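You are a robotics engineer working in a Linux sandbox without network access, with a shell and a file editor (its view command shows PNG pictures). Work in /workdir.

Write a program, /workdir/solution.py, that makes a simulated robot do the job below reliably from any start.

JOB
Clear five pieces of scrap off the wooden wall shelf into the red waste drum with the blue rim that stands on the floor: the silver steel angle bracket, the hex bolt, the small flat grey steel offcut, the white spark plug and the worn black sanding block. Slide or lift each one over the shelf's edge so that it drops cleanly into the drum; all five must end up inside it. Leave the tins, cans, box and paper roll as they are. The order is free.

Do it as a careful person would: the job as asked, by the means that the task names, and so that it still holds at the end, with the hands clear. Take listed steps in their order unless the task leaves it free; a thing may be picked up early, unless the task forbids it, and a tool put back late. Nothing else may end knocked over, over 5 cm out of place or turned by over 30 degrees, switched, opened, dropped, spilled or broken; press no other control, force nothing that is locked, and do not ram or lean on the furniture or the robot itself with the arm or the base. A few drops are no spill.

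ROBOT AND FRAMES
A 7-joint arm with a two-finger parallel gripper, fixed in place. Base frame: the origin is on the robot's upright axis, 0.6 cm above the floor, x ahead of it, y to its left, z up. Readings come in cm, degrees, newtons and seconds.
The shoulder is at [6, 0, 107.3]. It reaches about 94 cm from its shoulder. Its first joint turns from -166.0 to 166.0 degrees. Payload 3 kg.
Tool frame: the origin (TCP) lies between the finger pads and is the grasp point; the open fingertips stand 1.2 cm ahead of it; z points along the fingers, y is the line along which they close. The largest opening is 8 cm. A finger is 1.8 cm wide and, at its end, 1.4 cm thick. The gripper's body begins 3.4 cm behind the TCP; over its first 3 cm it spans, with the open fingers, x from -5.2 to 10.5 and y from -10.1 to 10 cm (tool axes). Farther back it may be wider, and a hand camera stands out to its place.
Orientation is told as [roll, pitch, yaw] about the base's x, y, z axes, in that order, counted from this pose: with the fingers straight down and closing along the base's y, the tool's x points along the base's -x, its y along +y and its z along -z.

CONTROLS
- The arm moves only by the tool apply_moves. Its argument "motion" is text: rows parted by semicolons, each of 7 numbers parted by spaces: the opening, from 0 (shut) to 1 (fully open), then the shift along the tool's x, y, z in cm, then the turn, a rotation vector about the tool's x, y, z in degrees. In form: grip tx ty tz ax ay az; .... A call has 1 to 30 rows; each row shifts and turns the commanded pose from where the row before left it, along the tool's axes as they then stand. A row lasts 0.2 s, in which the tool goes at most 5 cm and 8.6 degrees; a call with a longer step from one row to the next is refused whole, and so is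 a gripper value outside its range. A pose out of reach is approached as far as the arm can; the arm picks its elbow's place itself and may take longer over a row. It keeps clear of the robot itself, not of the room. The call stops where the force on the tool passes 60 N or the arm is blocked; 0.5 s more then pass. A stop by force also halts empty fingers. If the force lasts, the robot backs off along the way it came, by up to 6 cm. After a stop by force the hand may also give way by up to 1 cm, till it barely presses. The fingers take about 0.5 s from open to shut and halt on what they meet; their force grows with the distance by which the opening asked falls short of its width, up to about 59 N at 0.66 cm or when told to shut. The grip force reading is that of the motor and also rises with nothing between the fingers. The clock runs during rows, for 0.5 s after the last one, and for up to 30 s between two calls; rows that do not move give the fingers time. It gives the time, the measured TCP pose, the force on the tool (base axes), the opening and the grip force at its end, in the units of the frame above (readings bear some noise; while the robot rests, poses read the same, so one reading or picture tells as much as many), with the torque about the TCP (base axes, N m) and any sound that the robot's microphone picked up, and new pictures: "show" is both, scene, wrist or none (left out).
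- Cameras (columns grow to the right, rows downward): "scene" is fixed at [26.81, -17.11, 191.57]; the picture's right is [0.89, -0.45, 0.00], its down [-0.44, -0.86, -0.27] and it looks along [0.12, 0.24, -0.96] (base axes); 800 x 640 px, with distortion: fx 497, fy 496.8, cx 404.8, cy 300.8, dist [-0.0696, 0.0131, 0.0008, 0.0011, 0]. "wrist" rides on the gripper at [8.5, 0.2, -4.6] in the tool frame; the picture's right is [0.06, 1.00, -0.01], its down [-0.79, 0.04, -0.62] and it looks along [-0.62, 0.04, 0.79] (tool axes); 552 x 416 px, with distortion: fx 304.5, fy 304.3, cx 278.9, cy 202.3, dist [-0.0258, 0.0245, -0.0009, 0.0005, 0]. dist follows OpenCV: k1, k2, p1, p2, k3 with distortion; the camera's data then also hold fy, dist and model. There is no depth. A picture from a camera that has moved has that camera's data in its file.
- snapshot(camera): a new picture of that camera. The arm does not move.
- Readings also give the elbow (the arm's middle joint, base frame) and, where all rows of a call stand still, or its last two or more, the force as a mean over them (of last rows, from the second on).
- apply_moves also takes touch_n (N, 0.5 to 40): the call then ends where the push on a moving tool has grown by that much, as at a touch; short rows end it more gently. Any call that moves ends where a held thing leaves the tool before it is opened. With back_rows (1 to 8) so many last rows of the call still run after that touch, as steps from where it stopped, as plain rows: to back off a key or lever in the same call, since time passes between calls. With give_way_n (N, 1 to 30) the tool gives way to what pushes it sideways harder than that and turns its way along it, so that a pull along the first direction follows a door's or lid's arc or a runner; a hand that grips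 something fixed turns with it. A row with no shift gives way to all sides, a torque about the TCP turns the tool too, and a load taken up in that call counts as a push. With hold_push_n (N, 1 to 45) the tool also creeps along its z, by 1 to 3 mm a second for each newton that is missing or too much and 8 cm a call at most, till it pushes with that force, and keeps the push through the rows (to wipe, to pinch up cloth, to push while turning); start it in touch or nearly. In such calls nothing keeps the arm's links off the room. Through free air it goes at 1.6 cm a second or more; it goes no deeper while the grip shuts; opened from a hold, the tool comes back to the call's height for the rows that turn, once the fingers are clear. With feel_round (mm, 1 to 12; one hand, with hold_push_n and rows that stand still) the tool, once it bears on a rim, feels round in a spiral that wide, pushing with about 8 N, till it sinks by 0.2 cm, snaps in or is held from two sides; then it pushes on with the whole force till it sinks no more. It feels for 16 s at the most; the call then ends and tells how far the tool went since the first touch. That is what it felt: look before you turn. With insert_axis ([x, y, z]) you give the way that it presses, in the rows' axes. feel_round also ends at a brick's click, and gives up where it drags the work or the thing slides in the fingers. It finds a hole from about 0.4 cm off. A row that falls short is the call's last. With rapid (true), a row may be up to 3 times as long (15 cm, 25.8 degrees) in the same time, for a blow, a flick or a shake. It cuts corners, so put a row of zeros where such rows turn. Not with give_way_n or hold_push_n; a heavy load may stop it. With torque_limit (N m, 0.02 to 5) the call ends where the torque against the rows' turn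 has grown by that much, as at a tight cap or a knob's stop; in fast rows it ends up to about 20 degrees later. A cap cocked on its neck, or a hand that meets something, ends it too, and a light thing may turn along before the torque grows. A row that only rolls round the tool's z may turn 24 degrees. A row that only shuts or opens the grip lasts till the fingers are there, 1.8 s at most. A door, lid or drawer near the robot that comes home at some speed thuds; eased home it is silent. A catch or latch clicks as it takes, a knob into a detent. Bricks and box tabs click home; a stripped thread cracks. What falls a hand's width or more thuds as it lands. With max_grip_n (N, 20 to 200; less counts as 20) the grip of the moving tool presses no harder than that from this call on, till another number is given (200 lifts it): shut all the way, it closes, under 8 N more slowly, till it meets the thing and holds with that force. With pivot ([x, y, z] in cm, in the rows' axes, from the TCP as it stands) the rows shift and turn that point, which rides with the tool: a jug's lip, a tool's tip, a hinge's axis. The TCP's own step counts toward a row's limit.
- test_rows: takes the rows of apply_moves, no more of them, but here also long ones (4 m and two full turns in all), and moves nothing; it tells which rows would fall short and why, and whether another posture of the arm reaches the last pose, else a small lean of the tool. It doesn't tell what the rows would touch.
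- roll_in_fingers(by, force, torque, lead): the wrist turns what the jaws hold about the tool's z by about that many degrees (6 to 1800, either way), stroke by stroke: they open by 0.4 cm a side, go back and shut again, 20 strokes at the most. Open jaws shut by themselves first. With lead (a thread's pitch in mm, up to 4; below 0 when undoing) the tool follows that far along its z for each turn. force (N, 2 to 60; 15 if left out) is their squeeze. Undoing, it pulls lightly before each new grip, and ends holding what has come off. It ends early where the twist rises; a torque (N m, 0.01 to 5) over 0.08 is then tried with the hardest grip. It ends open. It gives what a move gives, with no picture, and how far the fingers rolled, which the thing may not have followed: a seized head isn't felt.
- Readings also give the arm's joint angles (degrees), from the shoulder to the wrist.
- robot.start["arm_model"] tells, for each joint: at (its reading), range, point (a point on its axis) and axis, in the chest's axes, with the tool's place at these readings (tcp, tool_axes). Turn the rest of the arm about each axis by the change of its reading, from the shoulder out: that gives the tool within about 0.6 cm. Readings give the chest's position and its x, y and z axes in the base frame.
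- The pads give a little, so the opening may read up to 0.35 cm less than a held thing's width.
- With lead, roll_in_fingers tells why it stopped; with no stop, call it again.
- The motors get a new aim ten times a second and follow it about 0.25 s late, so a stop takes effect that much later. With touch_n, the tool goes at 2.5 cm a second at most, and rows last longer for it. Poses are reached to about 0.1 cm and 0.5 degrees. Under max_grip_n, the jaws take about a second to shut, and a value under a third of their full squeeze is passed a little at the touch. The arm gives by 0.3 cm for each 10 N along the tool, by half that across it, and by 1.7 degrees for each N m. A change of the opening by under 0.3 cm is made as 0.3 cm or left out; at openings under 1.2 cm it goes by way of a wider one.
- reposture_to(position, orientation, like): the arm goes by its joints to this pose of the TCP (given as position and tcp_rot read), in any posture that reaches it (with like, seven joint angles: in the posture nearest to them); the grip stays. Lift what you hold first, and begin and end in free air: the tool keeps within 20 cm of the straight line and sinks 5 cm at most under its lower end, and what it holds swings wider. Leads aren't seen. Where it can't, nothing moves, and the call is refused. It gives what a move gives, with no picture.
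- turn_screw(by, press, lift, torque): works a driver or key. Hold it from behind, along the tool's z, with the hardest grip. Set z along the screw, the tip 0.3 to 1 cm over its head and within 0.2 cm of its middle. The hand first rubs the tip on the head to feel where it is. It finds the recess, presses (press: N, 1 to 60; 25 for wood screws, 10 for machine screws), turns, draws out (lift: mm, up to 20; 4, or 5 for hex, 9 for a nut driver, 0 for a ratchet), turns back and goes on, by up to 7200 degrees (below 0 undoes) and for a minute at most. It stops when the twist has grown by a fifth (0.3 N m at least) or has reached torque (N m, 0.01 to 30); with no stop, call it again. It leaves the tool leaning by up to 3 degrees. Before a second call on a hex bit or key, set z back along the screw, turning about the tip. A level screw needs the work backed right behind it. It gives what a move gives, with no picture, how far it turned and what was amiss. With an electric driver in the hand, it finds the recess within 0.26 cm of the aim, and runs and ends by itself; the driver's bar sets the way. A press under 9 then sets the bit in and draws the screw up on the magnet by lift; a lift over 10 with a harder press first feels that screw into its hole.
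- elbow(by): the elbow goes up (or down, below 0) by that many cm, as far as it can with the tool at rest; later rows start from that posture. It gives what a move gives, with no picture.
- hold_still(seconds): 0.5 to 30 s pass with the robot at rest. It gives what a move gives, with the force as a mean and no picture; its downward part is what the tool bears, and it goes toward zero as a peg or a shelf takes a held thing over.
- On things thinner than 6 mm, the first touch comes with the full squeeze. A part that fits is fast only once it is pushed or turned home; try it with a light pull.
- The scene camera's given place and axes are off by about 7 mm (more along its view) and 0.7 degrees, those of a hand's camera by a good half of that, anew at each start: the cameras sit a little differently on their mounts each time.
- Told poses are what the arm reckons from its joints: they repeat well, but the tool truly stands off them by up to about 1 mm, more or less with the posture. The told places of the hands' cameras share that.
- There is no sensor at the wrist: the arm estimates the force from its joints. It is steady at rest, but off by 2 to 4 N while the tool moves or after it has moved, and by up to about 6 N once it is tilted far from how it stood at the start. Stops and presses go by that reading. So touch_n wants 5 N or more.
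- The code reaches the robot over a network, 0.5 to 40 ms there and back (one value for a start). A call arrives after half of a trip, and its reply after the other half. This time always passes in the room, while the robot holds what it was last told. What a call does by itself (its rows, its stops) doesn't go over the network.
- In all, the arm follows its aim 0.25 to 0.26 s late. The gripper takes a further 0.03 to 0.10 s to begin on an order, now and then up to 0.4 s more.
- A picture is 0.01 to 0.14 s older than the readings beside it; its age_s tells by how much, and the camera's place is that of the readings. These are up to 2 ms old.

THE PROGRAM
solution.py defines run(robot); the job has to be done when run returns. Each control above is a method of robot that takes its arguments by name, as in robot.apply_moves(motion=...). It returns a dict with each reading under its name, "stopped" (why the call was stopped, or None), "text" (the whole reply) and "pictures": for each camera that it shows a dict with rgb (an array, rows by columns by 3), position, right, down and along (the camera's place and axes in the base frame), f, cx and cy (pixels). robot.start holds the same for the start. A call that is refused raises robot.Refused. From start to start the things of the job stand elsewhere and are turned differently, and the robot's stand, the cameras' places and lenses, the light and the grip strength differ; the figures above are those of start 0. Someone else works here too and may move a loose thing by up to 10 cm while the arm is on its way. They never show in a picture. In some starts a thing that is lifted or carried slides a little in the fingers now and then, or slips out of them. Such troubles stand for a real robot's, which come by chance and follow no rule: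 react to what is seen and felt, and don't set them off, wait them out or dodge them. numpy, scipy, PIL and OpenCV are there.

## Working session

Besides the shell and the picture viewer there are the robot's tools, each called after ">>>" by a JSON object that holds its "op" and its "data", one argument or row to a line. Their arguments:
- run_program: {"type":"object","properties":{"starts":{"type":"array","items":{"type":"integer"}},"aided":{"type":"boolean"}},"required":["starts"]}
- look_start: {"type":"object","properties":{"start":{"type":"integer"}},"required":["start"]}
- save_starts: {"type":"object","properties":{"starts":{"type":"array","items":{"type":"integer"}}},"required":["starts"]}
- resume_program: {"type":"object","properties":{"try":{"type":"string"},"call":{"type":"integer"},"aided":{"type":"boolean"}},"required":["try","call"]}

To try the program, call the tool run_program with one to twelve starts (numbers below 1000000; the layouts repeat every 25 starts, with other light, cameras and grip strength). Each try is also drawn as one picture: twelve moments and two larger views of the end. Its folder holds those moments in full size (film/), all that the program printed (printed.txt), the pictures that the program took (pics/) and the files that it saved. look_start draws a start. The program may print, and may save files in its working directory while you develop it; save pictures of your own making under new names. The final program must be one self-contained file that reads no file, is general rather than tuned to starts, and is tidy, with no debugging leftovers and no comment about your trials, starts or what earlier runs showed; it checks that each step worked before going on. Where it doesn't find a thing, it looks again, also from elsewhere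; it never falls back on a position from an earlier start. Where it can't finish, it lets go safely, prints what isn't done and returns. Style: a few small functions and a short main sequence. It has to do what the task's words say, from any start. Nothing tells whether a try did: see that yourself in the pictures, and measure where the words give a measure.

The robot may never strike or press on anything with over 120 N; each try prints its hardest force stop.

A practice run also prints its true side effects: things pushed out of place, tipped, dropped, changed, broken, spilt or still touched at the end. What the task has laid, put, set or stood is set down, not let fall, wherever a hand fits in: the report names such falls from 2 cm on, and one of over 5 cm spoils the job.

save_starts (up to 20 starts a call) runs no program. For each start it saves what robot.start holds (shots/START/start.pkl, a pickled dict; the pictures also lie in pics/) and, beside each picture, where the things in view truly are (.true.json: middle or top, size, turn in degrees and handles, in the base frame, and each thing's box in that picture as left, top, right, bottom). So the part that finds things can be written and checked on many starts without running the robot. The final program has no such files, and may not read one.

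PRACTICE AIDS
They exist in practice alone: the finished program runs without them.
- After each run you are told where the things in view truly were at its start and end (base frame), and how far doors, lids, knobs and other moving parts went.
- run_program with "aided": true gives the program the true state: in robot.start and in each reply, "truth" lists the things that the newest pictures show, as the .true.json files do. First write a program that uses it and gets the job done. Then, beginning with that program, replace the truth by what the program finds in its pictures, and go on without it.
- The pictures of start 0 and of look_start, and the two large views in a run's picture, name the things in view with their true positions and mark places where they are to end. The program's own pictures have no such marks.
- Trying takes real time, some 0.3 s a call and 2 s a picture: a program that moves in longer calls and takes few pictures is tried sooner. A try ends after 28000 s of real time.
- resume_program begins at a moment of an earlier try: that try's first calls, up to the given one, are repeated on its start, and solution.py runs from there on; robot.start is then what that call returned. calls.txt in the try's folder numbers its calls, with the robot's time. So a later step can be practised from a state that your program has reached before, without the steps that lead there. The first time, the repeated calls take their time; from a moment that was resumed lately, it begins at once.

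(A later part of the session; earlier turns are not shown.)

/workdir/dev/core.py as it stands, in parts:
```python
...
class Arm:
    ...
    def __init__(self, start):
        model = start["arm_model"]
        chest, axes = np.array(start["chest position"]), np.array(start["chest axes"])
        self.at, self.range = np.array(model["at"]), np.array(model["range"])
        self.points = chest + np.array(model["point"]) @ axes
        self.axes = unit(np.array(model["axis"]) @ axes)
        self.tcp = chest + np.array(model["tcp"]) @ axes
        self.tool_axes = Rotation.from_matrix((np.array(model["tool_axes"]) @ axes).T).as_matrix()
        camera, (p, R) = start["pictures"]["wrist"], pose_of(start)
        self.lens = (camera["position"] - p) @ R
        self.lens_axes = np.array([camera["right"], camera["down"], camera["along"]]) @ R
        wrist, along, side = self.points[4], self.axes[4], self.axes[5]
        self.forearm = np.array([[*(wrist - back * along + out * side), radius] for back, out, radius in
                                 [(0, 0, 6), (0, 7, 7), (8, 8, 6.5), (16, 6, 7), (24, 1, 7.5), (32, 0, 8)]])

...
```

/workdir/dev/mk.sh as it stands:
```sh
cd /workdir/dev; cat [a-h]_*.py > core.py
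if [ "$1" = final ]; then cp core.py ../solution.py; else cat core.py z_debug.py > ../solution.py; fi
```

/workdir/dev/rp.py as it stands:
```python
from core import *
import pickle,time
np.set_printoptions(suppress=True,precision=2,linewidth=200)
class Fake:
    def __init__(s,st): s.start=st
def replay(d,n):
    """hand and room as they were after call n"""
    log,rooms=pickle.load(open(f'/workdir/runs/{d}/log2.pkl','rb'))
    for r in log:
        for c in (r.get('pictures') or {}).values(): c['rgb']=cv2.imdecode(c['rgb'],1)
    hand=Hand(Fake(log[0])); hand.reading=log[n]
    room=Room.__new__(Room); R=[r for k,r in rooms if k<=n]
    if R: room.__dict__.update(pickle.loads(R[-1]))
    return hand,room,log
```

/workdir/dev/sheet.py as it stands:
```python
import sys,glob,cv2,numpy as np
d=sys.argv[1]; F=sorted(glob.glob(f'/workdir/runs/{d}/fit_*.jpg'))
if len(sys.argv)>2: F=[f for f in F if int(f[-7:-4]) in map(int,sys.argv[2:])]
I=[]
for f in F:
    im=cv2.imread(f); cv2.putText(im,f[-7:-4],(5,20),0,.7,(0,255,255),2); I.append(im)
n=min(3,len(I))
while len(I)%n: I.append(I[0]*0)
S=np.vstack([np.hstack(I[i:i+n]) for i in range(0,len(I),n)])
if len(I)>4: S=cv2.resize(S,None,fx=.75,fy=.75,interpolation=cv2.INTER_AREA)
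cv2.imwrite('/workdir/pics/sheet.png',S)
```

>>> {"op": "run_program", "data": {
  "starts": [3,2,5,8,9,12],
  "aided": true
}}

```text
start 3: the program ran to its end; ended at 245 s after 102 calls; force stops 0; side effects: none; picture: runs/011_start3/film.png
truly, at the start (base frame, cm): steel bracket middle [73.5, -40.7, 94.6], turned -7.0 degrees; waste drum middle [26.4, -43.5, 29.0], turned -60.0 degrees; hex bolt middle [61.8, -29.0, 92.9], turned -79.0 degrees; steel offcut middle [73.1, -33.6, 92.2], turned -41.0 degrees; spark plug middle [67.3, -8.4, 92.9], turned -86.0 degrees; sanding block middle [80.6, 31.5, 93.8], turned -169.0 degrees; zinc spray can middle [71.6, 20.7, 102.1], turned -28.0 degrees; seam sealer tin middle [63.8, 4.2, 99.1], turned -133.0 degrees; combination spanner middle [84.0, 18.8, 128.6], turned -176.0 degrees; combination spanner middle [83.8, 24.3, 129.0], turned -179.0 degrees; combination spanner middle [84.3, 13.3, 128.1], turned 3.0 degrees; combination spanner middle [83.5, 29.8, 129.5], turned 94.0 degrees; combination spanner middle [83.3, 35.3, 130.0], turned -88.0 degrees; cavity wax can middle [78.5, -1.5, 102.1], turned -126.0 degrees; combination spanner middle [83.0, 40.8, 130.5], turned 168.0 degrees; stone chip tin middle [65.0, 49.5, 95.6], turned -59.0 degrees
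truly, at the end (base frame, cm): steel bracket middle [19.2, -37.9, 3.1], turned -6.0 degrees; waste drum middle [26.4, -43.5, 29.0], turned -60.0 degrees; hex bolt middle [21.6, -32.2, 1.7], turned 110.0 degrees; steel offcut middle [14.8, -34.2, 1.0], turned 51.0 degrees; spark plug middle [27.8, -42.2, 1.7], turned -61.0 degrees; sanding block middle [28.0, -55.1, 2.6], turned -174.0 degrees
[ 4.41 -1.52  4.86] tilt [ 16. -18.] spin 133 gap 0.0 SHIFT [-4.5  -5.36] way [(35, 19, 10), (35, 18, 10)]
 c81 t196.2 rows2  [35.45 18.25  9.83] F [1.8, 0.1, -2.3] gap 0.0 27.3  
 c82 t199.5 rows14 {'touch_n': 10} [37.05 22.59  5.42] F [-0.1, -0.3, -2.0] gap 0.0 27.0  
 c83 t201.9 rows16 {'touch_n': 6} [37.03 22.59  4.86] F [0.1, -0.5, -0.2] gap 0.0 26.7 stopped in row 9: TOUCH 
 c84 t205.4 rows15  [32.54 17.28  4.77] F [2.2, -0.1, 4.2] gap 0.0 26.7  
 c85 t207.3 rows7  [32.58 17.25  9.5 ] F [0.6, 0.1, -2.2] gap 0.0 27.5  
 c86 t208.4 rows3 {'show': 'both'} [32.58 17.25  9.47] F [0.6, 0.0, -2.2] gap 0.0 27.8  
REFRESH t0.0 ['sanding block d=[-5.19  4.16  0.11] agree 1.00 err [-0.12 -0.15]']
STEP t0.3 sanding block cost 1.1 at [0.  0.  1.8] tilt [0. 0.] spin 8 gap 8.0  way [(33, 17, 9), (24, -16, 19), (34, 20, 7), (34, 20, 7)]
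 c87 t214.0 rows23  [ 23.59 -15.91  18.88] F [0.2, -0.5, -1.0] gap 8.01 0.0  
 c88 t217.4 rows14  [33.53 19.5   6.7 ] F [0.2, -0.7, 0.0] gap 8.01 0.0  
 c89 t218.4 rows2  [33.53 19.64  6.84] F [-1.3, -0.8, -0.9] gap 8.01 0.0  
 c90 t219.5 rows3 {'show': 'both'} [33.53 19.63  6.84] F [-1.2, -0.8, -1.0] gap 8.01 0.0  
REFRESH t0.0 ['sanding block d=[ 0.13  0.31 -0.21] agree 0.99 err [0.01 0.16]']
STEP t0.2 sanding block cost 1.2 at [0.  0.  1.8] tilt [0. 0.] spin 8 gap 8.0  way [(34, 20, 7), (33, 20, 7)]
 c91 t220.8 rows2  [33.29 19.72  6.77] F [0.5, -2.1, -1.1] gap 8.01 0.0  
 c92 t223.9 rows13 {'touch_n': 10} [33.29 22.31  1.83] F [0.1, -1.2, 0.7] gap 8.01 0.1  
 c93 t225.2 rows3  [33.28 22.32  1.88] F [0.8, -0.8, -0.3] gap 6.24 34.3  
 c94 t227.3 rows8  [33.25 19.74  6.68] F [0.4, -0.7, -2.2] gap 6.24 34.3  
 c95 t228.3 rows1  [33.25 19.74  6.68] F [0.5, -0.6, -2.2] gap 6.24 34.2  
 c96 t231.6 rows14  [ 33.32 -16.1   18.8 ] F [0.1, 0.5, -3.5] gap 6.24 34.4  
 c97 t234.3 rows11  [ 61.83 -18.69  18.01] F [-0.5, -0.9, -3.1] gap 6.24 34.0  
 c98 t236.5 rows8  [ 82.35 -22.47  17.92] F [-0.3, 0.0, -1.5] gap 6.24 34.0  
repost [  8.3 -53.9 -30.5 153.3 -24.9  78.  -19.7] [-16.28 -46.9  -11.   154.48  -8.58  72.46 -35.68]
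 c99 t237.9 rows1 reposture_to [ 82.32 -22.45  17.87] F [0.6, 0.2, -2.8] gap 6.24 34.3  
  -> [-16.1 -46.9 -11.2 154.5  -8.6  72.5 -35.4] 
 c100 t240.8 rows12  [110.31 -29.75   8.08] F [-0.4, -0.9, -2.9] gap 6.24 34.2  
 c101 t243.3 rows10  [110.06 -29.61 -18.41] F [-0.7, -0.5, -2.0] gap 6.24 34.3  
 c102 t244.6 rows3  [110.06 -29.62 -18.4 ] F [-0.9, -0.3, -0.8] gap 7.96 0.0  [('heard', 'thud')]
STEP none t0.0
not done: []

start 2: the program ran to its end; ended at 234 s after 106 calls; force stops 0; side effects: none; picture: runs/011_start2/film.png
truly, at the start (base frame, cm): steel bracket middle [63.2, 18.7, 93.8], turned -9.0 degrees; waste drum middle [38.5, -22.7, 30.5], turned -71.0 degrees; hex bolt middle [56.5, 28.8, 92.1], turned -57.0 degrees; steel offcut middle [69.9, 28.2, 91.4], turned -12.0 degrees; spark plug middle [38.6, 38.9, 92.1], turned -42.0 degrees; sanding block middle [8.6, 69.1, 93.0], turned -138.0 degrees; seam sealer tin middle [40.0, 54.0, 98.3], turned -19.0 degrees; cavity wax can middle [51.8, 51.9, 101.3], turned -23.0 degrees; abrasive discs box middle [60.4, 47.2, 104.8], turned -31.0 degrees; primer can middle [66.3, 35.8, 101.3], turned 6.0 degrees
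truly, at the end (base frame, cm): steel bracket middle [44.2, -22.4, 2.3], turned 154.0 degrees; waste drum middle [38.5, -22.7, 30.5], turned -71.0 degrees; hex bolt middle [41.4, -25.9, 1.0], turned -107.0 degrees; steel offcut middle [32.0, -29.5, 0.3], turned 155.0 degrees; spark plug middle [32.2, -20.1, 0.9], turned -40.0 degrees; sanding block middle [49.1, -15.8, 6.5], turned 14.0 degrees
 5.33] F [-0.2, -0.2, 1.0] gap 0.0 47.4  
 c86 t190.7 rows3 {'show': 'both'} [105.81   9.36   5.33] F [-0.2, 0.0, 1.1] gap 0.0 47.0  
REFRESH t0.0 ['steel offcut d=[-0.01 -0.07 -1.32] agree 0.68 err [ 0.09 -0.01]', 'hex bolt gone']
STEP t1.5 steel offcut cost 5.4 at [-1.5   0.32  1.76] tilt [23.  5.] spin 12 gap 0.0 SHIFT [  3.76 -10.34] way [(106, 9, 5), (106, 9, 5)]
 c87 t193.2 rows2  [105.81   9.36   5.32] F [-0.3, 0.3, 0.9] gap 0.0 46.8  
 c88 t197.2 rows17 {'touch_n': 10} [105.72  16.44   2.37] F [-0.6, 1.5, 2.5] gap 0.0 47.6  
 c89 t199.8 rows17 {'touch_n': 6} [105.8   16.43   1.71] F [-0.1, 1.8, 4.0] gap 0.0 47.0 stopped in row 10: TOUCH 
 c90 t204.7 rows22  [109.43   6.2    1.71] F [1.7, 4.3, 9.3] gap 0.0 47.2  
 c91 t206.8 rows8  [109.46   3.62   6.33] F [0.8, 2.1, 0.9] gap 0.0 47.0  
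 c92 t207.9 rows3 {'show': 'both'} [109.44   3.64   6.33] F [0.7, 2.2, 0.9] gap 0.0 47.0  
REFRESH t0.0 ['steel offcut d=[-4.22 -9.99  0.76] agree 0.92 err [ 0.07 -0.  ]']
STEP t0.2 steel offcut cost 0.1 at [-0.3 -0.   1.2] tilt [0. 0.] spin -60 gap 3.6  way [(109, 4, 6), (99, -12, 18), (111, 4, 6)]
 c93 t210.6 rows9  [ 99.3  -12.41  18.01] F [-0.2, 1.5, 1.1] gap 3.6 0.1  
 c94 t212.9 rows9  [110.49   4.06   6.15] F [-0.6, -0.9, 1.4] gap 3.6 0.0  
 c95 t214.1 rows3 {'show': 'both'} [110.48   4.04   6.17] F [-0.6, -0.9, 1.3] gap 3.6 0.0  
REFRESH t0.0 ['steel offcut d=[ 0.06 -0.07  0.19] agree 0.79 err [ 0.13 -0.07]']
STEP t0.2 steel offcut cost 0.1 at [-0.3  0.   1.2] tilt [0. 0.] spin -60 gap 3.6  way [(110, 4, 6), (111, 4, 6)]
 c96 t215.3 rows2  [110.61   4.04   6.27] F [-0.4, -0.3, 1.4] gap 3.6 0.1  
 c97 t218.2 rows12 {'touch_n': 10} [110.56   6.48   1.59] F [-0.6, -0.3, 2.2] gap 3.6 0.0  
 c98 t220.0 rows14 {'touch_n': 6} [110.55   6.48   1.17] F [-1.3, 0.4, 3.6] gap 3.6 0.0 stopped in row 6: TOUCH 
 c99 t220.9 rows2  [110.55   6.48   1.18] F [-1.0, 0.2, 2.5] gap 3.6 0.0  
 c100 t222.3 rows3  [110.55   6.48   1.18] F [-0.7, 0.5, 2.2] gap 1.87 66.9  
 c101 t224.4 rows8  [110.74   3.97   6.29] F [1.4, 0.6, 0.9] gap 1.87 66.9  
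 c102 t225.2 rows1  [110.71   3.99   6.27] F [1.4, 0.5, 0.8] gap 1.87 67.3  
 c103 t227.3 rows8  [110.78 -15.95   6.34] F [0.5, 0.1, -0.5] gap 1.87 67.0  
 c104 t229.8 rows10  [117.78 -41.49   7.99] F [1.4, 0.9, 0.7] gap 1.87 67.5  
 c105 t232.2 rows9  [117.56 -41.66 -13.69] F [0.8, 0.8, 0.8] gap 1.87 66.8  
 c106 t233.7 rows3  [117.61 -41.64 -13.68] F [0.3, 0.8, 1.6] gap 7.99 0.1  [('heard', 'thud, thud, thud')]
STEP none t0.0
not done: []

start 5: the program ran to its end; ended at 412 s after 236 calls; force stops 0; side effects: sanding block is still touched; picture: runs/011_start5/film.png
truly, at the start (base frame, cm): steel bracket middle [68.6, 18.3, 94.5], turned 90.0 degrees; waste drum middle [59.6, 0.9, 27.9], turned 61.0 degrees; hex bolt middle [57.3, 20.8, 92.9], turned -24.0 degrees; steel offcut middle [52.6, 18.4, 92.2], turned 72.0 degrees; spark plug middle [40.7, 31.9, 92.8], turned -41.0 degrees; sanding block middle [16.2, 59.7, 93.7], turned -117.0 degrees; seam sealer tin middle [41.6, 46.2, 99.0], turned -73.0 degrees; zinc spray can middle [31.2, 65.9, 102.0], turned -67.0 degrees; combination spanner middle [42.1, 65.7, 128.0], turned 50.0 degrees; combination spanner middle [38.0, 69.3, 128.5], turned -129.0 degrees; combination spanner middle [33.8, 72.9, 129.0], turned -132.0 degrees; cavity wax can middle [51.9, 53.3, 102.0], turned -15.0 degrees; combination spanner middle [29.7, 76.5, 129.5], turned 140.0 degrees; abrasive discs box middle [60.5, 39.2, 105.5], turned -28.0 degrees; combination spanner middle [25.5, 80.1, 129.9], turned -41.0 degrees
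truly, at the end (base frame, cm): steel bracket middle [68.6, 18.3, 94.5], turned 90.0 degrees; waste drum middle [59.6, 0.9, 27.9], turned 61.0 degrees; hex bolt middle [57.3, 20.8, 92.9], turned -24.0 degrees; steel offcut middle [56.0, -3.1, 0.9], turned 69.0 degrees; sanding block middle [44.4, 20.5, 98.1], turned -42.0 degrees; abrasive discs box middle [60.5, 39.2, 105.5], turned -28.0 degrees; seam sealer tin middle [41.6, 46.2, 99.0], turned -73.0 degrees; primer can middle [71.5, 36.6, 102.0], turned -8.0 degrees; cavity wax can middle [51.9, 53.3, 102.0], turned -15.0 degrees
1.35] tilt [0. 0.] spin 86 gap 3.4  way [(89, -2, 6), (89, -2, 14), (88, -2, 6)]
 c215 t379.3 rows4  [89.5  -2.39 14.19] F [0.3, -0.3, -1.2] gap 6.12 57.7  
 c216 t380.8 rows5  [87.84 -2.43  6.28] F [0.0, 1.5, 0.0] gap 6.12 57.6  
 c217 t384.1 rows12 {'touch_n': 10} [87.76  0.13  1.9 ] F [-4.2, 0.0, 6.4] gap 6.14 57.3 stopped in row 12: TOUCH 
 c218 t385.0 rows2  [87.75  0.1   2.08] F [-0.5, -0.1, -0.4] gap 6.14 58.2  
 c219 t386.1 rows3  [87.75  0.1   2.08] F [-0.5, -0.2, -0.4] gap 6.14 57.6  
 c220 t387.8 rows6  [87.82 -2.4   6.26] F [-0.5, -0.4, -1.5] gap 6.14 57.6  
 c221 t388.9 rows3 {'show': 'both'} [87.82 -2.39  6.24] F [-0.6, -0.4, -1.5] gap 6.14 57.9  
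REFRESH t0.1 ['spark plug d=[-0.46  0.53 21.44] agree 0.94 err [  5.7  -10.24]']
STEP t0.4 spark plug cost 0.6 at [-1.2  0.   1.2] tilt [0. 0.] spin 107 gap 2.7  way [(88, -2, 6), (88, -2, 14), (89, -2, 6)]
 c222 t390.7 rows4  [87.85 -2.36 14.29] F [-0.1, 0.4, -1.6] gap 6.14 58.0  
 c223 t392.2 rows5  [89.29 -2.05  6.15] F [-0.5, -0.4, -0.2] gap 6.14 57.6  
 c224 t395.1 rows12 {'touch_n': 10} [89.32  0.55  1.89] F [-1.0, -1.0, 2.5] gap 6.14 58.1  
 c225 t396.4 rows17 {'touch_n': 6} [89.35  0.51  1.89] F [-2.7, -0.5, 5.1] gap 6.14 57.8 stopped in row 4: TOUCH 
 c226 t397.3 rows2  [89.35  0.52  1.89] F [-0.5, 0.1, -0.9] gap 6.14 57.8  
 c227 t398.4 rows3  [89.35  0.52  1.89] F [-1.1, 0.0, 0.2] gap 6.14 57.8  
 c228 t400.1 rows6  [89.32 -2.11  6.12] F [-0.7, -0.3, -1.0] gap 6.14 58.1  
 c229 t401.2 rows3 {'show': 'both'} [89.32 -2.09  6.13] F [-0.8, -0.3, -1.2] gap 6.14 58.0  
REFRESH t0.1 ['spark plug d=[  0.25  -0.34 -17.58] agree 0.99 err [  5.96 -10.58]']
STEP t0.4 spark plug cost 0.0 at [1.05 0.   1.35] tilt [0. 0.] spin 90 gap 3.4  way [(89, -2, 6), (88, -2, 6)]
 c230 t403.2 rows4  [87.5  -2.42  6.36] F [0.2, 0.1, -0.3] gap 6.14 57.7  
 c231 t406.1 rows12 {'touch_n': 10} [87.56  0.02  1.9 ] F [-2.4, -1.5, 4.8] gap 6.14 58.4  
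 c232 t407.1 rows17 {'touch_n': 6} [87.55  0.01  1.91] F [-1.4, 0.1, 1.5] gap 6.14 58.2 stopped in row 2: TOUCH 
 c233 t408.0 rows2  [87.53 -0.    2.06] F [-1.0, 0.1, -1.4] gap 6.14 57.7  
 c234 t409.1 rows3  [87.53 -0.    2.06] F [-1.2, 0.2, -1.3] gap 6.14 57.9  
 c235 t410.8 rows6  [87.49 -2.37  6.34] F [0.3, 0.0, -2.1] gap 6.14 57.5  
 c236 t411.9 rows3 {'show': 'both'} [87.49 -2.37  6.33] F [0.5, 0.0, -2.0] gap 6.14 58.3  
REFRESH t0.1 ['spark plug d=[-1.23  0.64  2.83] agree 0.98 err [ 4.72 -9.93]']
not done: ['sanding block', 'angle bracket', 'spark plug', 'hex bolt']

start 8: the program ran to its end; ended at 343 s after 222 calls; force stops 0; side effects: none; picture: runs/011_start8/film.png
truly, at the start (base frame, cm): steel bracket middle [85.9, -4.1, 95.4], turned -55.0 degrees; waste drum middle [70.6, -14.5, 29.0], turned -41.0 degrees; hex bolt middle [65.9, 12.3, 93.8], turned -39.0 degrees; steel offcut middle [59.0, 11.6, 93.1], turned -75.0 degrees; spark plug middle [57.0, 30.3, 93.7], turned -51.0 degrees; sanding block middle [28.4, 56.4, 94.6], turned -27.0 degrees; seam sealer tin middle [45.4, 43.3, 99.9], turned -20.0 degrees; cavity wax can middle [62.6, 40.1, 102.9], turned -41.0 degrees; abrasive discs box middle [72.3, 28.7, 106.4], turned -49.0 degrees; zinc spray can middle [52.7, 56.8, 102.9], turned -14.0 degrees; primer can middle [76.9, 19.3, 102.9], turned -68.0 degrees
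truly, at the end (base frame, cm): steel bracket middle [85.9, -4.1, 95.4], turned -55.0 degrees; waste drum middle [70.6, -14.5, 29.0], turned -41.0 degrees; hex bolt middle [65.9, 12.3, 93.8], turned -39.0 degrees; spark plug middle [57.0, 30.3, 93.7], turned -51.0 degrees; sanding block middle [28.3, 56.0, 94.6], turned -26.0 degrees; stone chip tin middle [27.7, 75.1, 96.4], turned -31.0 degrees; seam sealer tin middle [45.4, 43.3, 99.9], turned -20.0 degrees; zinc spray can middle [52.7, 56.8, 102.9], turned -14.0 degrees; cavity wax can middle [62.6, 40.1, 102.9], turned -41.0 degrees; combination spanner middle [47.5, 70.8, 130.4], turned 130.0 degrees; combination spanner middle [50.9, 66.5, 129.9], turned -143.0 degrees; combination spanner middle [44.1, 75.1, 130.9], turned -51.0 degrees; combination spanner middle [54.4, 62.2, 129.4], turned -140.0 degrees; combination spanner middle [40.6, 79.4, 131.4], turned -156.0 degrees; combination spanner middle [57.8, 57.9, 128.9], turned 39.0 degrees; combination spanner middle [37.2, 83.7, 131.8], turned 129.0 degrees
 [0.  0.  1.8] tilt [0. 0.] spin -65 gap 8.0  way [(39, 4, 7), (39, 4, 7)]
 c203 t316.4 rows2  [39.16  3.49  6.79] F [-1.4, 1.2, 0.4] gap 8.01 0.0  
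 c204 t318.5 rows13 {'touch_n': 10} [39.14  4.77  4.53] F [-0.3, -0.8, 4.4] gap 7.99 0.0 stopped in row 8: TOUCH 
 c205 t319.6 rows3  [39.16  4.73  4.53] F [0.5, 1.9, 4.2] gap 8.01 0.3  
 c206 t320.9 rows4  [39.13  3.45  6.69] F [0.8, 0.8, -0.7] gap 8.01 0.1  
 c207 t322.0 rows3 {'show': 'both'} [39.14  3.46  6.68] F [0.8, 1.0, -0.7] gap 8.01 0.0  
REFRESH t0.1 ['sanding block d=[ 0.01 -0.    0.27] agree 0.99 err [ 0.05 -0.05]']
STEP t0.3 sanding block cost 0.2 at [0.  0.  1.8] tilt [0. 0.] spin -65 gap 8.0  way [(39, 3, 7), (39, 4, 7)]
 c208 t323.4 rows2  [39.19  3.58  6.78] F [0.2, 0.8, -0.8] gap 8.01 0.0  
 c209 t325.4 rows13 {'touch_n': 10} [39.1   4.7   4.59] F [-1.4, 0.5, 0.8] gap 8.01 0.1 stopped in row 7: TOUCH 
 c210 t326.5 rows3  [39.09  4.7   4.6 ] F [-1.3, 0.7, 1.2] gap 8.01 0.1  
 c211 t327.8 rows4  [39.28  3.53  6.72] F [0.1, 0.9, 0.3] gap 8.01 0.0  
 c212 t328.9 rows3 {'show': 'both'} [39.29  3.54  6.72] F [0.1, 0.8, 0.3] gap 8.01 0.0  
REFRESH t0.1 ['sanding block d=[-0.    0.01 -0.16] agree 0.99 err [0.05 0.06]']
STEP t0.3 sanding block cost 0.2 at [0.  0.  1.8] tilt [0. 0.] spin -65 gap 8.0  way [(39, 4, 7), (39, 4, 7)]
 c213 t330.3 rows2  [39.11  3.53  6.88] F [0.3, 1.3, 0.2] gap 8.01 0.2  
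 c214 t332.4 rows13 {'touch_n': 10} [39.05  4.81  4.51] F [-0.6, 0.8, 3.1] gap 8.01 0.1 stopped in row 8: TOUCH 
 c215 t333.5 rows3  [39.1   4.76  4.56] F [-0.8, 0.5, 4.4] gap 8.01 0.1  
 c216 t334.8 rows4  [39.14  3.49  6.76] F [1.2, 2.0, -1.6] gap 8.01 0.1  
 c217 t335.9 rows3 {'show': 'both'} [39.14  3.5   6.76] F [1.3, 2.1, -1.5] gap 8.01 0.1  
REFRESH t0.1 ['sanding block d=[-0.03 -0.04 -0.12] agree 0.99 err [0.01 0.02]']
STEP t0.3 sanding block cost 0.2 at [0.  0.  1.8] tilt [0. 0.] spin -65 gap 8.0  way [(39, 4, 7), (39, 3, 7)]
 c218 t337.3 rows2  [39.15  3.49  6.78] F [1.5, 2.3, -1.3] gap 8.01 0.0  
 c219 t339.3 rows13 {'touch_n': 10} [39.1   4.73  4.53] F [-1.4, -0.2, 5.2] gap 8.01 0.1 stopped in row 8: TOUCH 
 c220 t340.4 rows3  [39.12  4.67  4.55] F [-0.1, 2.7, 3.3] gap 8.01 0.0  
 c221 t341.8 rows4  [39.14  3.49  6.65] F [-0.3, 1.3, -1.1] gap 8.01 0.0  
 c222 t342.9 rows3 {'show': 'both'} [39.14  3.51  6.65] F [-0.1, 1.3, -1.1] gap 8.01 0.0  
REFRESH t0.1 ['sanding block d=[-0.01  0.04  0.27] agree 0.99 err [0.   0.05]']
not done: ['sanding block', 'angle bracket', 'hex bolt', 'steel offcut']

start 9: the program ran to its end; ended at 522 s after 202 calls; force stops 0; side effects: plug was dropped, not set down; picture: runs/011_start9/film.png
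truly, at the start (base frame, cm): steel bracket middle [74.6, 23.0, 94.3], turned 10.0 degrees; waste drum middle [50.9, -9.9, 27.8], turned 104.0 degrees; hex bolt middle [62.5, 25.2, 92.6], turned -31.0 degrees; steel offcut middle [59.1, 35.8, 91.9], turned -161.0 degrees; spark plug middle [46.0, 36.7, 92.6], turned -47.0 degrees; sanding block middle [31.4, 71.8, 93.5], turned 55.0 degrees
truly, at the end (base frame, cm): steel bracket middle [52.5, -21.6, 3.1], turned 42.0 degrees; waste drum middle [50.9, -9.9, 27.8], turned 104.0 degrees; hex bolt middle [43.7, -20.3, 1.4], turned 78.0 degrees; spark plug middle [52.9, -8.6, 1.3], turned -130.0 degrees; sanding block middle [31.7, 72.0, 93.5], turned 54.0 degrees; zinc spray can middle [39.9, 66.1, 101.8], turned -53.0 degrees; stone chip tin middle [20.2, 77.0, 95.3], turned 7.0 degrees; seam sealer tin middle [42.2, 48.9, 98.8], turned -3.0 degrees; cavity wax can middle [57.1, 49.2, 101.8], turned -18.0 degrees; combination spanner middle [43.7, 78.1, 128.7], turned -139.0 degrees; combination spanner middle [47.5, 74.0, 128.3], turned -136.0 degrees; combination spanner middle [40.0, 82.1, 129.2], turned 134.0 degrees; combination spanner middle [51.2, 70.0, 127.8], turned 43.0 degrees; combination spanner middle [36.3, 86.1, 129.7], turned -47.0 degrees; combination spanner middle [32.5, 90.2, 130.2], turned -152.0 degrees
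 -1.0] gap 0.0 16.8  
 c186 t477.9 rows3 {'show': 'both'} [45.28  1.13  9.69] F [0.0, 1.6, -1.0] gap 0.0 17.5  
REFRESH t0.1 ['sanding block d=[-0.11  0.23  1.93] agree 0.91 err [-0.15  0.46]']
STEP t2.8 sanding block cost 4.7 at [ 3.37 -0.52  4.96] tilt [15.  2.] spin -27 gap 0.0 SHIFT [  3.76 -10.34] way [(45, 1, 10), (41, 12, 10)]
 c187 t482.4 rows5  [41.42 11.51  9.9 ] F [0.3, 2.2, -2.9] gap 0.0 17.0  
 c188 t483.5 rows3 {'show': 'both'} [41.43 11.5   9.95] F [0.4, 2.2, -2.9] gap 0.0 17.1  
REFRESH t0.0 ['sanding block d=[ 0.12 -0.19 -1.44] agree 0.98 err [-0.02  0.28]']
STEP t2.1 sanding block cost 4.8 at [ 3.39 -0.55  4.96] tilt [15.  2.] spin -27 gap 0.0 SHIFT [  3.76 -10.34] way [(41, 11, 10), (42, 11, 10)]
 c189 t486.6 rows2  [41.43 11.5   9.94] F [0.5, 2.2, -2.9] gap 0.0 17.5  
 c190 t489.5 rows12 {'touch_n': 10} [41.5  13.94  5.46] F [0.4, 0.5, -1.6] gap 0.0 17.0  
 c191 t492.1 rows16 {'touch_n': 6} [41.51 13.89  5.  ] F [0.3, 0.3, 0.5] gap 0.0 16.4 stopped in row 10: TOUCH 
 c192 t497.0 rows22  [45.29  3.58  4.74] F [1.6, 1.3, -1.7] gap 0.0 16.8  
 c193 t499.1 rows8  [45.24  1.08  9.77] F [0.9, 1.7, -1.0] gap 0.0 17.5  
 c194 t500.2 rows3 {'show': 'both'} [45.25  1.09  9.75] F [0.9, 1.7, -1.0] gap 0.0 17.5  
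REFRESH t0.1 ['sanding block d=[-0.13  0.2   2.19] agree 0.91 err [-0.15  0.37]']
STEP t2.1 sanding block cost 4.6 at [ 3.37 -0.5   4.96] tilt [15.  2.] spin -27 gap 0.0 SHIFT [  3.76 -10.34] way [(45, 1, 10), (41, 12, 10)]
 c195 t503.9 rows5  [41.5  11.61  9.89] F [1.7, 0.9, -0.6] gap 0.0 17.1  
 c196 t505.1 rows3 {'show': 'both'} [41.51 11.59  9.91] F [1.8, 0.9, -0.6] gap 0.0 16.8  
REFRESH t0.0 ['sanding block d=[ 0.15 -0.18 -2.53] agree 0.98 err [-0.01  0.19]']
STEP t2.1 sanding block cost 4.8 at [ 3.39 -0.56  4.96] tilt [15.  2.] spin -27 gap 0.0 SHIFT [  3.76 -10.34] way [(42, 12, 10), (41, 12, 10)]
 c197 t508.2 rows2  [41.41 11.57 10.04] F [1.6, 1.1, -1.1] gap 0.0 17.1  
 c198 t511.1 rows12 {'touch_n': 10} [41.52 14.02  5.44] F [-0.8, 2.6, -0.9] gap 0.0 17.3  
 c199 t513.6 rows15 {'touch_n': 6} [41.52 13.99  5.  ] F [-0.7, 2.0, 0.8] gap 0.0 17.0 stopped in row 10: TOUCH 
 c200 t518.5 rows22  [45.23  3.7   4.76] F [-0.1, 2.2, -1.3] gap 0.0 16.8  
 c201 t520.6 rows8  [45.25  1.2   9.7 ] F [-0.8, 1.4, -1.8] gap 0.0 16.9  
 c202 t521.7 rows3 {'show': 'both'} [45.25  1.21  9.69] F [-0.7, 1.3, -1.8] gap 0.0 17.1  
REFRESH t0.1 ['sanding block d=[-0.11  0.21  1.5 ] agree 0.91 err [-0.12  0.39]']
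not done: ['sanding block', 'angle bracket']

start 12: the program ran to its end; ended at 361 s after 227 calls; force stops 0; side effects: none; picture: runs/011_start12/film.png
truly, at the start (base frame, cm): steel bracket middle [77.7, 0.8, 93.9], turned -169.0 degrees; waste drum middle [40.5, -18.0, 30.8], turned -33.0 degrees; hex bolt middle [58.0, 17.9, 92.3], turned -38.0 degrees; steel offcut middle [34.9, 34.5, 91.6], turned 168.0 degrees; spark plug middle [41.6, 29.3, 92.2], turned -45.0 degrees; sanding block middle [21.9, 53.0, 93.1], turned -58.0 degrees; abrasive discs box middle [60.7, 32.2, 104.9], turned -78.0 degrees; masking paper roll middle [90.2, 12.4, 127.4], turned -28.0 degrees; primer can middle [73.4, 31.1, 101.4], turned -22.0 degrees; cavity wax can middle [53.5, 43.4, 101.4], turned 3.0 degrees
truly, at the end (base frame, cm): waste drum middle [40.5, -18.0, 30.8], turned -33.0 degrees; hex bolt middle [58.0, 17.9, 92.3], turned -38.0 degrees; steel offcut middle [34.9, 34.5, 91.6], turned 168.0 degrees; sanding block middle [22.0, 53.0, 93.1], turned -58.0 degrees; zinc spray can middle [31.6, 57.5, 101.4], turned 18.0 degrees; stone chip tin middle [17.9, 75.7, 94.9], turned -74.0 degrees; seam sealer tin middle [40.5, 43.2, 98.4], turned -73.0 degrees; combination spanner middle [37.3, 70.5, 128.4], turned -136.0 degrees; cavity wax can middle [53.5, 43.4, 101.4], turned 3.0 degrees; combination spanner middle [41.2, 66.7, 127.9], turned -133.0 degrees; combination spanner middle [45.1, 62.8, 127.4], turned 46.0 degrees
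gap 8.0  way [(41, 5, 7), (41, 5, 7)]
 c208 t334.4 rows2  [40.51  5.34  7.  ] F [-1.3, 1.4, -1.7] gap 7.99 0.0  
 c209 t336.5 rows13 {'touch_n': 10} [41.48  6.69  4.71] F [-2.0, -0.7, 2.5] gap 7.95 0.1 stopped in row 8: TOUCH 
 c210 t337.6 rows3  [41.47  6.67  4.69] F [-0.5, 0.4, 3.2] gap 7.99 0.6  
 c211 t339.0 rows4  [40.47  5.28  6.87] F [-3.4, 1.0, -0.7] gap 7.99 0.1  
 c212 t340.1 rows3 {'show': 'both'} [40.47  5.28  6.86] F [-3.4, 0.9, -0.9] gap 7.99 0.1  
REFRESH t0.0 ['sanding block d=[-0.02 -0.01  0.01] agree 1.00 err [-0.01 -0.06]']
STEP t0.2 sanding block cost 2.8 at [-4.18  0.03  2.04] tilt [ -2. -20.] spin 84 gap 8.0  way [(40, 5, 7), (41, 5, 7)]
 c213 t341.4 rows2  [40.68  5.36  7.  ] F [-3.5, 0.5, -0.2] gap 7.99 0.1  
 c214 t343.5 rows13 {'touch_n': 10} [41.45  6.71  4.79] F [-1.9, 0.1, 2.4] gap 7.99 0.0 stopped in row 8: TOUCH 
 c215 t344.6 rows3  [41.43  6.68  4.75] F [-1.3, -0.4, 2.7] gap 7.99 0.1  
 c216 t345.9 rows4  [40.73  5.28  6.85] F [-0.5, 0.4, -1.9] gap 7.99 0.1  
 c217 t347.0 rows3 {'show': 'both'} [40.73  5.3   6.85] F [-0.6, 0.5, -1.7] gap 7.99 0.1  
REFRESH t0.0 ['sanding block d=[ 0.02  0.01 -0.05] agree 1.00 err [-0.09 -0.05]']
STEP t0.2 sanding block cost 2.8 at [-4.18  0.03  2.04] tilt [ -2. -20.] spin 84 gap 8.0  way [(41, 5, 7), (41, 5, 7)]
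 c218 t348.3 rows2  [40.57  5.38  7.05] F [-0.8, 0.1, -1.8] gap 7.99 0.1  
 c219 t350.3 rows13 {'touch_n': 10} [41.35  6.48  4.78] F [-1.8, 0.4, -1.2] gap 7.99 0.0 stopped in row 7: TOUCH 
 c220 t351.4 rows3  [41.34  6.47  4.8 ] F [-1.8, 0.7, -1.0] gap 7.99 0.0  
 c221 t352.7 rows4  [40.6   5.37  7.05] F [-1.0, -0.6, -3.2] gap 7.99 0.2  
 c222 t353.8 rows3 {'show': 'both'} [40.61  5.37  7.03] F [-1.0, -0.6, -3.1] gap 7.99 0.0  
REFRESH t0.0 ['sanding block d=[-0.   -0.02  0.03] agree 1.00 err [-0.09 -0.06]']
STEP t0.2 sanding block cost 2.8 at [-4.18  0.03  2.04] tilt [ -2. -20.] spin 84 gap 8.0  way [(41, 5, 7), (41, 5, 7)]
 c223 t355.1 rows2  [40.61  5.36  7.13] F [-0.8, -0.3, -2.6] gap 7.99 0.0  
 c224 t357.2 rows13 {'touch_n': 10} [41.33  6.62  4.73] F [-1.9, -2.5, 1.7] gap 7.95 0.0 stopped in row 8: TOUCH 
 c225 t358.3 rows3  [41.38  6.6   4.74] F [-2.2, -0.2, 0.8] gap 7.99 0.0  
 c226 t359.7 rows4  [40.69  5.26  7.01] F [-2.6, 1.8, -2.0] gap 7.99 0.1  
 c227 t360.8 rows3 {'show': 'both'} [40.7   5.28  7.01] F [-2.7, 1.9, -1.9] gap 7.99 0.2  
REFRESH t0.0 ['sanding block d=[-0.01  0.03 -0.17] agree 1.00 err [-0.1  -0.03]']
not done: ['sanding block', 'hex bolt', 'steel offcut']
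```

```bash
cd /workdir
cd runs; echo 5; grep -n "STEP\|REFRESH\|thud\|leav\|left" 011_start5/printed.txt | cut -c1-170 | head -14; echo 9;  grep -n "STEP\|thud\|leav\|left" 011_start9/printed.txt | cut -c1-250 | head -22
```

```text
5
29:STEP t0.4 steel offcut cost 0.0 at [-0.3 -0.   1.2] tilt [0. 0.] spin 24 gap 3.6  way [(97, -25, 26), (95, 1, 6)]
32:REFRESH t0.1 ['steel offcut d=[-0.01  0.14  0.56] agree 0.81 err [-0.02  0.06]']
33:STEP t0.5 steel offcut cost 0.0 at [-0.3 -0.   1.2] tilt [0. 0.] spin 25 gap 3.6  way [(95, 1, 6), (95, 1, 6)]
42: c30 t70.2 rows3  [111.77 -12.58 -20.79] F [-0.1, -0.4, 1.0] gap 7.99 0.0  [('heard', 'thud, thud')]
43:STEP t0.4 sanding block cost 0.3 at [0.  0.  1.8] tilt [0. 0.] spin 14 gap 8.0  way [(112, -13, -21), (112, -13, 8), (78, -2, 18), (41, 6, 15), (41, 6, 7)]
52:REFRESH t0.1 ['sanding block d=[-0.11 -0.06  0.06] agree 0.99 err [0.   0.09]', 'steel offcut gone']
53:STEP t0.4 sanding block cost 0.3 at [0.  0.  1.8] tilt [0. 0.] spin 14 gap 8.0  way [(41, 6, 7), (40, 6, 7)]
62:REFRESH t0.0 ['sanding block gone']
63:STEP t0.3 spark plug cost 0.6 at [ 1.27 -0.    1.59] tilt [20. -1.] spin -4 gap 3.4  way [(112, -14, -20), (112, -14, 8), (95, -6, 7), (77, 3, 7)]
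68:REFRESH t0.1 ['spark plug d=[-2.03 -2.28 87.97] agree 0.99 err [-2.01 -2.19]']
69:STEP t0.4 spark plug cost 0.5 at [ 1.39 -0.    1.49] tilt [ 1. 10.] spin -96 gap 3.4  way [(77, 3, 7), (75, -12, 18), (77, -2, 6)]
73:REFRESH t0.1 ['spark plug d=[-0.05  1.81 34.07] agree 0.98 err [-2.06 -0.38]']
74:STEP t0.4 hex bolt cost 1.3 at [-0.3  -0.    1.35] tilt [0. 0.] spin -73 gap 2.8  way [(77, -2, 6), (97, 1, 6)]
77:REFRESH t0.1 ['hex bolt d=[-5.26 -0.25 70.66] agree 0.99 err [-5.39 -0.25]']
9
26:STEP t0.4 hex bolt cost 1.7 at [0.02 0.12 1.49] tilt [ 6. -8.] spin -55 gap 3.5  way [(95, -25, 27), (96, 5, 6)]
30:STEP t0.5 hex bolt cost 1.8 at [0.02 0.12 1.49] tilt [ 6. -8.] spin -53 gap 3.5  way [(96, 5, 6), (96, 5, 6)]
39: c29 t72.0 rows3  [114.73 -23.96 -20.59] F [-0.7, 0.9, -0.4] gap 8.01 0.1  [('heard', 'thud, thud')]
40:STEP t0.3 steel offcut cost 2.3 at [-0.51 -0.05  1.44] tilt [20. -4.] spin -12 gap 4.0  way [(115, -24, -21), (115, -24, 8), (101, -8, 7), (87, 8, 6)]
46:STEP t0.4 steel offcut cost 2.1 at [-0.51 -0.05  1.44] tilt [20. -3.] spin -10 gap 4.0  way [(87, 8, 6), (87, 8, 6)]
57: c44 t103.0 rows3  [114.62 -23.91 -20.57] F [-0.2, 0.9, 0.1] gap 8.01 0.1  [('heard', 'thud')]
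58:STEP t0.3 spark plug cost 2.7 at [-1.11  0.02  1.49] tilt [29.  6.] spin 11 gap 3.2  way [(115, -24, -21), (115, -24, 8), (96, -12, 7), (77, 0, 6)]
64:STEP t0.4 spark plug cost 2.7 at [-1.11  0.02  1.49] tilt [29.  5.] spin 10 gap 3.2  way [(78, 0, 6), (77, 0, 6)]
74: c58 t131.9 rows3  [114.75 -23.8  -20.63] F [-0.2, 0.6, -0.6] gap 7.96 0.0  [('heard', 'thud')]
75:STEP t3.4 angle bracket cost 3.8 at [-6.   0.   1.6] tilt [0. 0.] spin 2 gap 0.0 SHIFT [-7.07 -8.43] way [(115, -24, -21), (115, -24, 8), (103, 8, 7)]
80:STEP t3.5 angle bracket cost 3.8 at [-6.   0.   1.6] tilt [0. 0.] spin 2 gap 0.0 SHIFT [-7.07 -8.43] way [(103, 8, 6), (103, 8, 7)]
88:STEP t0.3 angle bracket cost 0.7 at [1.  0.  1.2] tilt [0. 0.] spin -34 gap 6.0  way [(96, 2, 6), (100, 6, 6)]
92:STEP t0.2 angle bracket cost 0.7 at [ 1.  -0.   1.2] tilt [0. 0.] spin -34 gap 6.0  way [(100, 6, 6), (100, 6, 6)]
99: c76 t175.9 rows12  [108.18 -10.48   7.18] F [-0.7, 0.5, -0.8] gap 0.0 17.2 stopped in row 7: the held thing left the tool [('heard', 'thud')]
100: c77 t177.0 rows3 {'show': 'both'} [108.18 -10.49   7.18] F [-0.5, 0.5, -0.7] gap 0.0 16.8  [('heard', 'thud')]
102:STEP t3.5 sanding block cost 4.6 at [ 3.62 -0.69  4.8 ] tilt [6. 7.] spin -43 gap 0.0 SHIFT [  3.76 -10.34] way [(108, -10, 7), (77, -19, 18), (41, 8, 10)]
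107:STEP t2.2 sanding block cost 4.7 at [ 3.62 -0.68  4.8 ] tilt [6. 7.] spin -43 gap 0.0 SHIFT [  3.76 -10.34] way [(41, 8, 10), (41, 8, 10)]
115:STEP t3.1 sanding block cost 4.5 at [ 2.5 -0.   4.6] tilt [0. 0.] spin -43 gap 0.0 SHIFT [  3.76 -10.34] way [(46, 0, 10), (42, 10, 10)]
119:STEP t2.1 sanding block cost 4.5 at [2.5 0.  4.6] tilt [0. 0.] spin -43 gap 0.0 SHIFT [  3.76 -10.34] way [(42, 10, 10), (42, 10, 10)]
127:STEP t2.1 sanding block cost 6.2 at [ 2.5 -1.8  4.6] tilt [0. 0.] spin -43 gap 0.0 SHIFT [ 7.07 -8.43] way [(45, 2, 9), (42, 11, 10)]
131:STEP t2.1 sanding block cost 4.5 at [ 2.5 -0.   4.6] tilt [0. 0.] spin -43 gap 0.0 SHIFT [  3.76 -10.34] way [(42, 11, 10), (42, 10, 10)]
139:STEP t2.1 sanding block cost 4.6 at [-3.22 -0.03  2.04] tilt [-2. 20.] spin -84 gap 8.0  way [(46, 2, 9), (46, 2, 17), (38, 13, 7)]
```

```bash
cd /workdir; python3 -c "
import cv2,numpy as np
cv2.imwrite('pics/sheet.png',np.hstack([cv2.imread(f) for f in ['runs/011_start8/fit_222.jpg','runs/011_start12/fit_227.jpg','runs/011_start9/fit_196.jpg']]))"
```

```text
(no output)
```

View /workdir/pics/sheet.png

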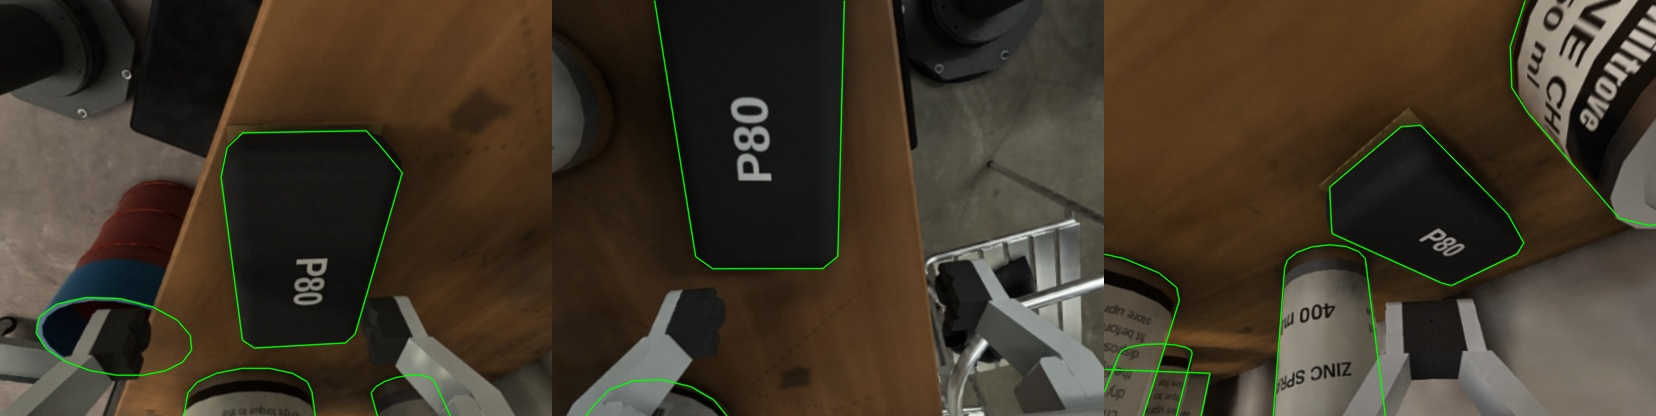

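```bash
cd /workdir/runs; sed -n 54,61p 011_start5/printed.txt | cut -c1-250; echo; sed -n 93,100p 011_start9/printed.txt | cut -c1-200; cd ../dev; python3 - <<'EOF'
from rp import *
hand,room,log=replay('011_start9',77)
last={}
for i,r in enumerate(log):
    for t in r.get('truth') or []:
        if t['name'] in('spark plug','steel offcut','hex bolt','steel bracket') or 'plug' in t['name']:
            if last.get(t['name'])!=t['centre']: print(i,t['name'],t['centre'],t['tilt'],t['yaw'])
            last[t['name']]=t['centre']
print(log[58]['position'],log[44]['position'])
EOF
cat > ../solution.py <<'EOF'
def run(robot):
    r=robot.hold_still(seconds=2); print(r.get('heard'))
EOF
```

```text
 c37 t85.6 rows2  [40.5   6.14  6.8 ] F [0.0, 0.6, -0.1] gap 7.99 0.2  
 c38 t88.7 rows13 {'touch_n': 10} [40.51  8.8   1.75] F [-1.2, -0.4, 1.8] gap 7.99 0.1  
 c39 t90.0 rows3  [40.51  8.8   1.8 ] F [-1.0, 0.5, 1.2] gap 6.12 61.0  
 c40 t92.1 rows8  [40.5   6.11  6.71] F [-0.4, 0.2, -1.2] gap 6.12 61.2  
 c41 t96.1 rows15  [ 75.51 -11.76  17.91] F [-1.3, -0.2, -0.1] gap 6.12 57.5  
 c42 t99.4 rows14  [111.97 -12.58   8.06] F [-0.7, 0.4, -1.3] gap 6.12 57.7  
 c43 t102.9 rows11  [111.88 -14.07 -20.  ] F [-0.9, 0.9, 0.1] gap 6.12 57.9 stopped in row 11: the arm was blocked 
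 c44 t104.0 rows3 {'show': 'both'} [111.88 -14.09 -20.01] F [-0.7, 0.7, 0.3] gap 6.12 57.9  

 c70 t164.7 rows2  [100.19   5.56   6.19] F [-0.3, 0.6, -1.5] gap 6.03 0.0  
 c71 t167.6 rows12 {'touch_n': 10} [100.21   8.08   1.63] F [-0.8, 0.7, -0.9] gap 6.03 0.1  
 c72 t169.8 rows15 {'touch_n': 6} [100.17   8.12   1.27] F [-0.6, 0.7, 0.2] gap 6.03 0.0 stopped in row 8: TOUCH 
 c73 t170.7 rows2  [100.18   8.12   1.27] F [-0.3, 0.7, -0.4] gap 6.03 0.1  
 c74 t172.0 rows3  [100.19   8.12   1.27] F [-0.3, 0.5, -0.5] gap 4.38 22.4  
 c75 t174.1 rows8  [100.16   5.58   6.27] F [-1.8, 1.0, -4.6] gap 4.38 22.1  
 c76 t175.9 rows12  [108.18 -10.48   7.18] F [-0.7, 0.5, -0.8] gap 0.0 17.2 stopped in row 7: the held thing left the tool [('heard', 'thud')]
 c77 t177.0 rows3 {'show': 'both'} [108.18 -10.49   7.18] F [-0.5, 0.5, -0.7] gap 0.0 16.8  [('heard', 'thud')]
0 steel bracket [74.6, 23.0, 94.3] 0 10.0
0 hex bolt [62.5, 25.2, 92.6] 98 -31.0
0 steel offcut [59.1, 35.8, 91.9] 0 -161.0
0 spark plug [46.0, 36.7, 92.6] 93 -47.0
22 hex bolt [62.5, 25.3, 92.6] 98 -31.0
25 hex bolt [62.5, 25.7, 92.6] 98 -26.0
26 hex bolt [59.7, 24.0, 97.6] 99 -31.0
27 hex bolt [50.5, -9.3, 99.2] 89 -141.0
28 hex bolt [50.4, -9.2, 70.6] 89 -140.0
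29 hex bolt [48.1, -8.9, 2.6] 0 112.0
38 steel offcut [59.2, 35.9, 91.9] 1 -149.0
39 steel offcut [55.6, 32.6, 96.8] 1 -149.0
41 steel offcut [44.1, 8.6, 109.0] 1 -149.0
42 steel offcut [50.4, -10.3, 98.6] 20 -148.0
43 steel offcut [50.3, -10.2, 70.1] 20 -148.0
44 hex bolt [47.8, -8.2, 2.6] 0 140.0
44 steel offcut [63.7, -1.6, 0.7] 180 18.0
53 spark plug [45.7, 37.1, 92.6] 93 -30.0
54 spark plug [43.9, 34.8, 97.6] 94 -29.0
55 spark plug [47.7, 12.8, 98.0] 78 -62.0
56 spark plug [51.5, -9.3, 98.5] 63 -84.0
57 spark plug [51.7, -9.2, 69.9] 64 -83.0
58 hex bolt [47.5, -8.1, 2.6] 0 142.0
58 spark plug [49.3, -8.5, 1.3] 93 157.0
65 steel bracket [63.8, 22.3, 94.3] 0 8.0
74 steel bracket [63.7, 22.4, 94.3] 0 8.0
75 steel bracket [61.9, 20.8, 99.3] 1 8.0
76 steel bracket [40.0, -7.5, 9.3] 72 27.0
76 spark plug [49.3, -8.4, 1.3] 93 157.0
77 steel bracket [52.5, -21.6, 3.1] 0 42.0
77 spark plug [52.9, -8.6, 1.3] 93 -130.0
80 hex bolt [43.7, -20.3, 1.4] 98 78.0
[51.23, -9.69, 71.15] [51.06, -9.67, 71.21]
```

>>> {"op": "resume_program", "data": {
  "try": "011_start9",
  "call": 58,
  "aided": true
}}

```text
start 9: the program ran to its end; ended at 134 s after 1 calls; force stops 0; side effects: plug was dropped, not set down; picture: runs/012_start9/film.png
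truly, at the start (base frame, cm): steel bracket middle [74.6, 23.0, 94.3], turned 10.0 degrees; waste drum middle [50.9, -9.9, 27.8], turned 104.0 degrees; hex bolt middle [62.5, 25.2, 92.6], turned -31.0 degrees; steel offcut middle [59.1, 35.8, 91.9], turned -161.0 degrees; spark plug middle [46.0, 36.7, 92.6], turned -47.0 degrees; sanding block middle [31.4, 71.8, 93.5], turned 55.0 degrees
truly, at the end (base frame, cm): steel bracket middle [74.6, 23.0, 94.3], turned 10.0 degrees; waste drum middle [50.9, -9.9, 27.8], turned 104.0 degrees; hex bolt middle [47.5, -8.1, 2.6], turned 142.0 degrees; steel offcut middle [63.7, -1.6, 0.7], turned 18.0 degrees; spark plug middle [49.3, -8.5, 1.3], turned 157.0 degrees; sanding block middle [31.4, 71.8, 93.5], turned 55.0 degrees
None
```

```bash
cd /workdir; cat > solution.py <<'EOF'
def run(robot):
    robot.apply_moves(motion="0 0 3 0 0 0 0;0 0 3 0 0 0 0;0 0 2 0 0 0 0;0 0 0 0 0 0 0")
    r=robot.apply_moves(motion="1 0 0 0 0 0 0;1 0 0 0 0 0 0;1 0 0 0 0 0 0"); print(r['position'],r.get('heard'))
    r=robot.hold_still(seconds=2); print(r.get('heard'))
EOF
```

```text
(no output)
```

>>> {"op": "resume_program", "data": {
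  "try": "011_start9",
  "call": 57,
  "aided": true
}}

```text
start 9: the program ran to its end; ended at 136 s after 3 calls; force stops 0; side effects: plug was dropped, not set down; picture: runs/013_start9/film.png
truly, at the start (base frame, cm): steel bracket middle [74.6, 23.0, 94.3], turned 10.0 degrees; waste drum middle [50.9, -9.9, 27.8], turned 104.0 degrees; hex bolt middle [62.5, 25.2, 92.6], turned -31.0 degrees; steel offcut middle [59.1, 35.8, 91.9], turned -161.0 degrees; spark plug middle [46.0, 36.7, 92.6], turned -47.0 degrees; sanding block middle [31.4, 71.8, 93.5], turned 55.0 degrees
truly, at the end (base frame, cm): steel bracket middle [74.6, 23.0, 94.3], turned 10.0 degrees; waste drum middle [50.9, -9.9, 27.8], turned 104.0 degrees; hex bolt middle [47.8, -8.2, 2.6], turned 140.0 degrees; steel offcut middle [63.7, -1.6, 0.7], turned 18.0 degrees; spark plug middle [44.4, -3.1, 1.3], turned 166.0 degrees; sanding block middle [31.4, 71.8, 93.5], turned 55.0 degrees
[45.21, -4.47, 71.23] thud
None
```

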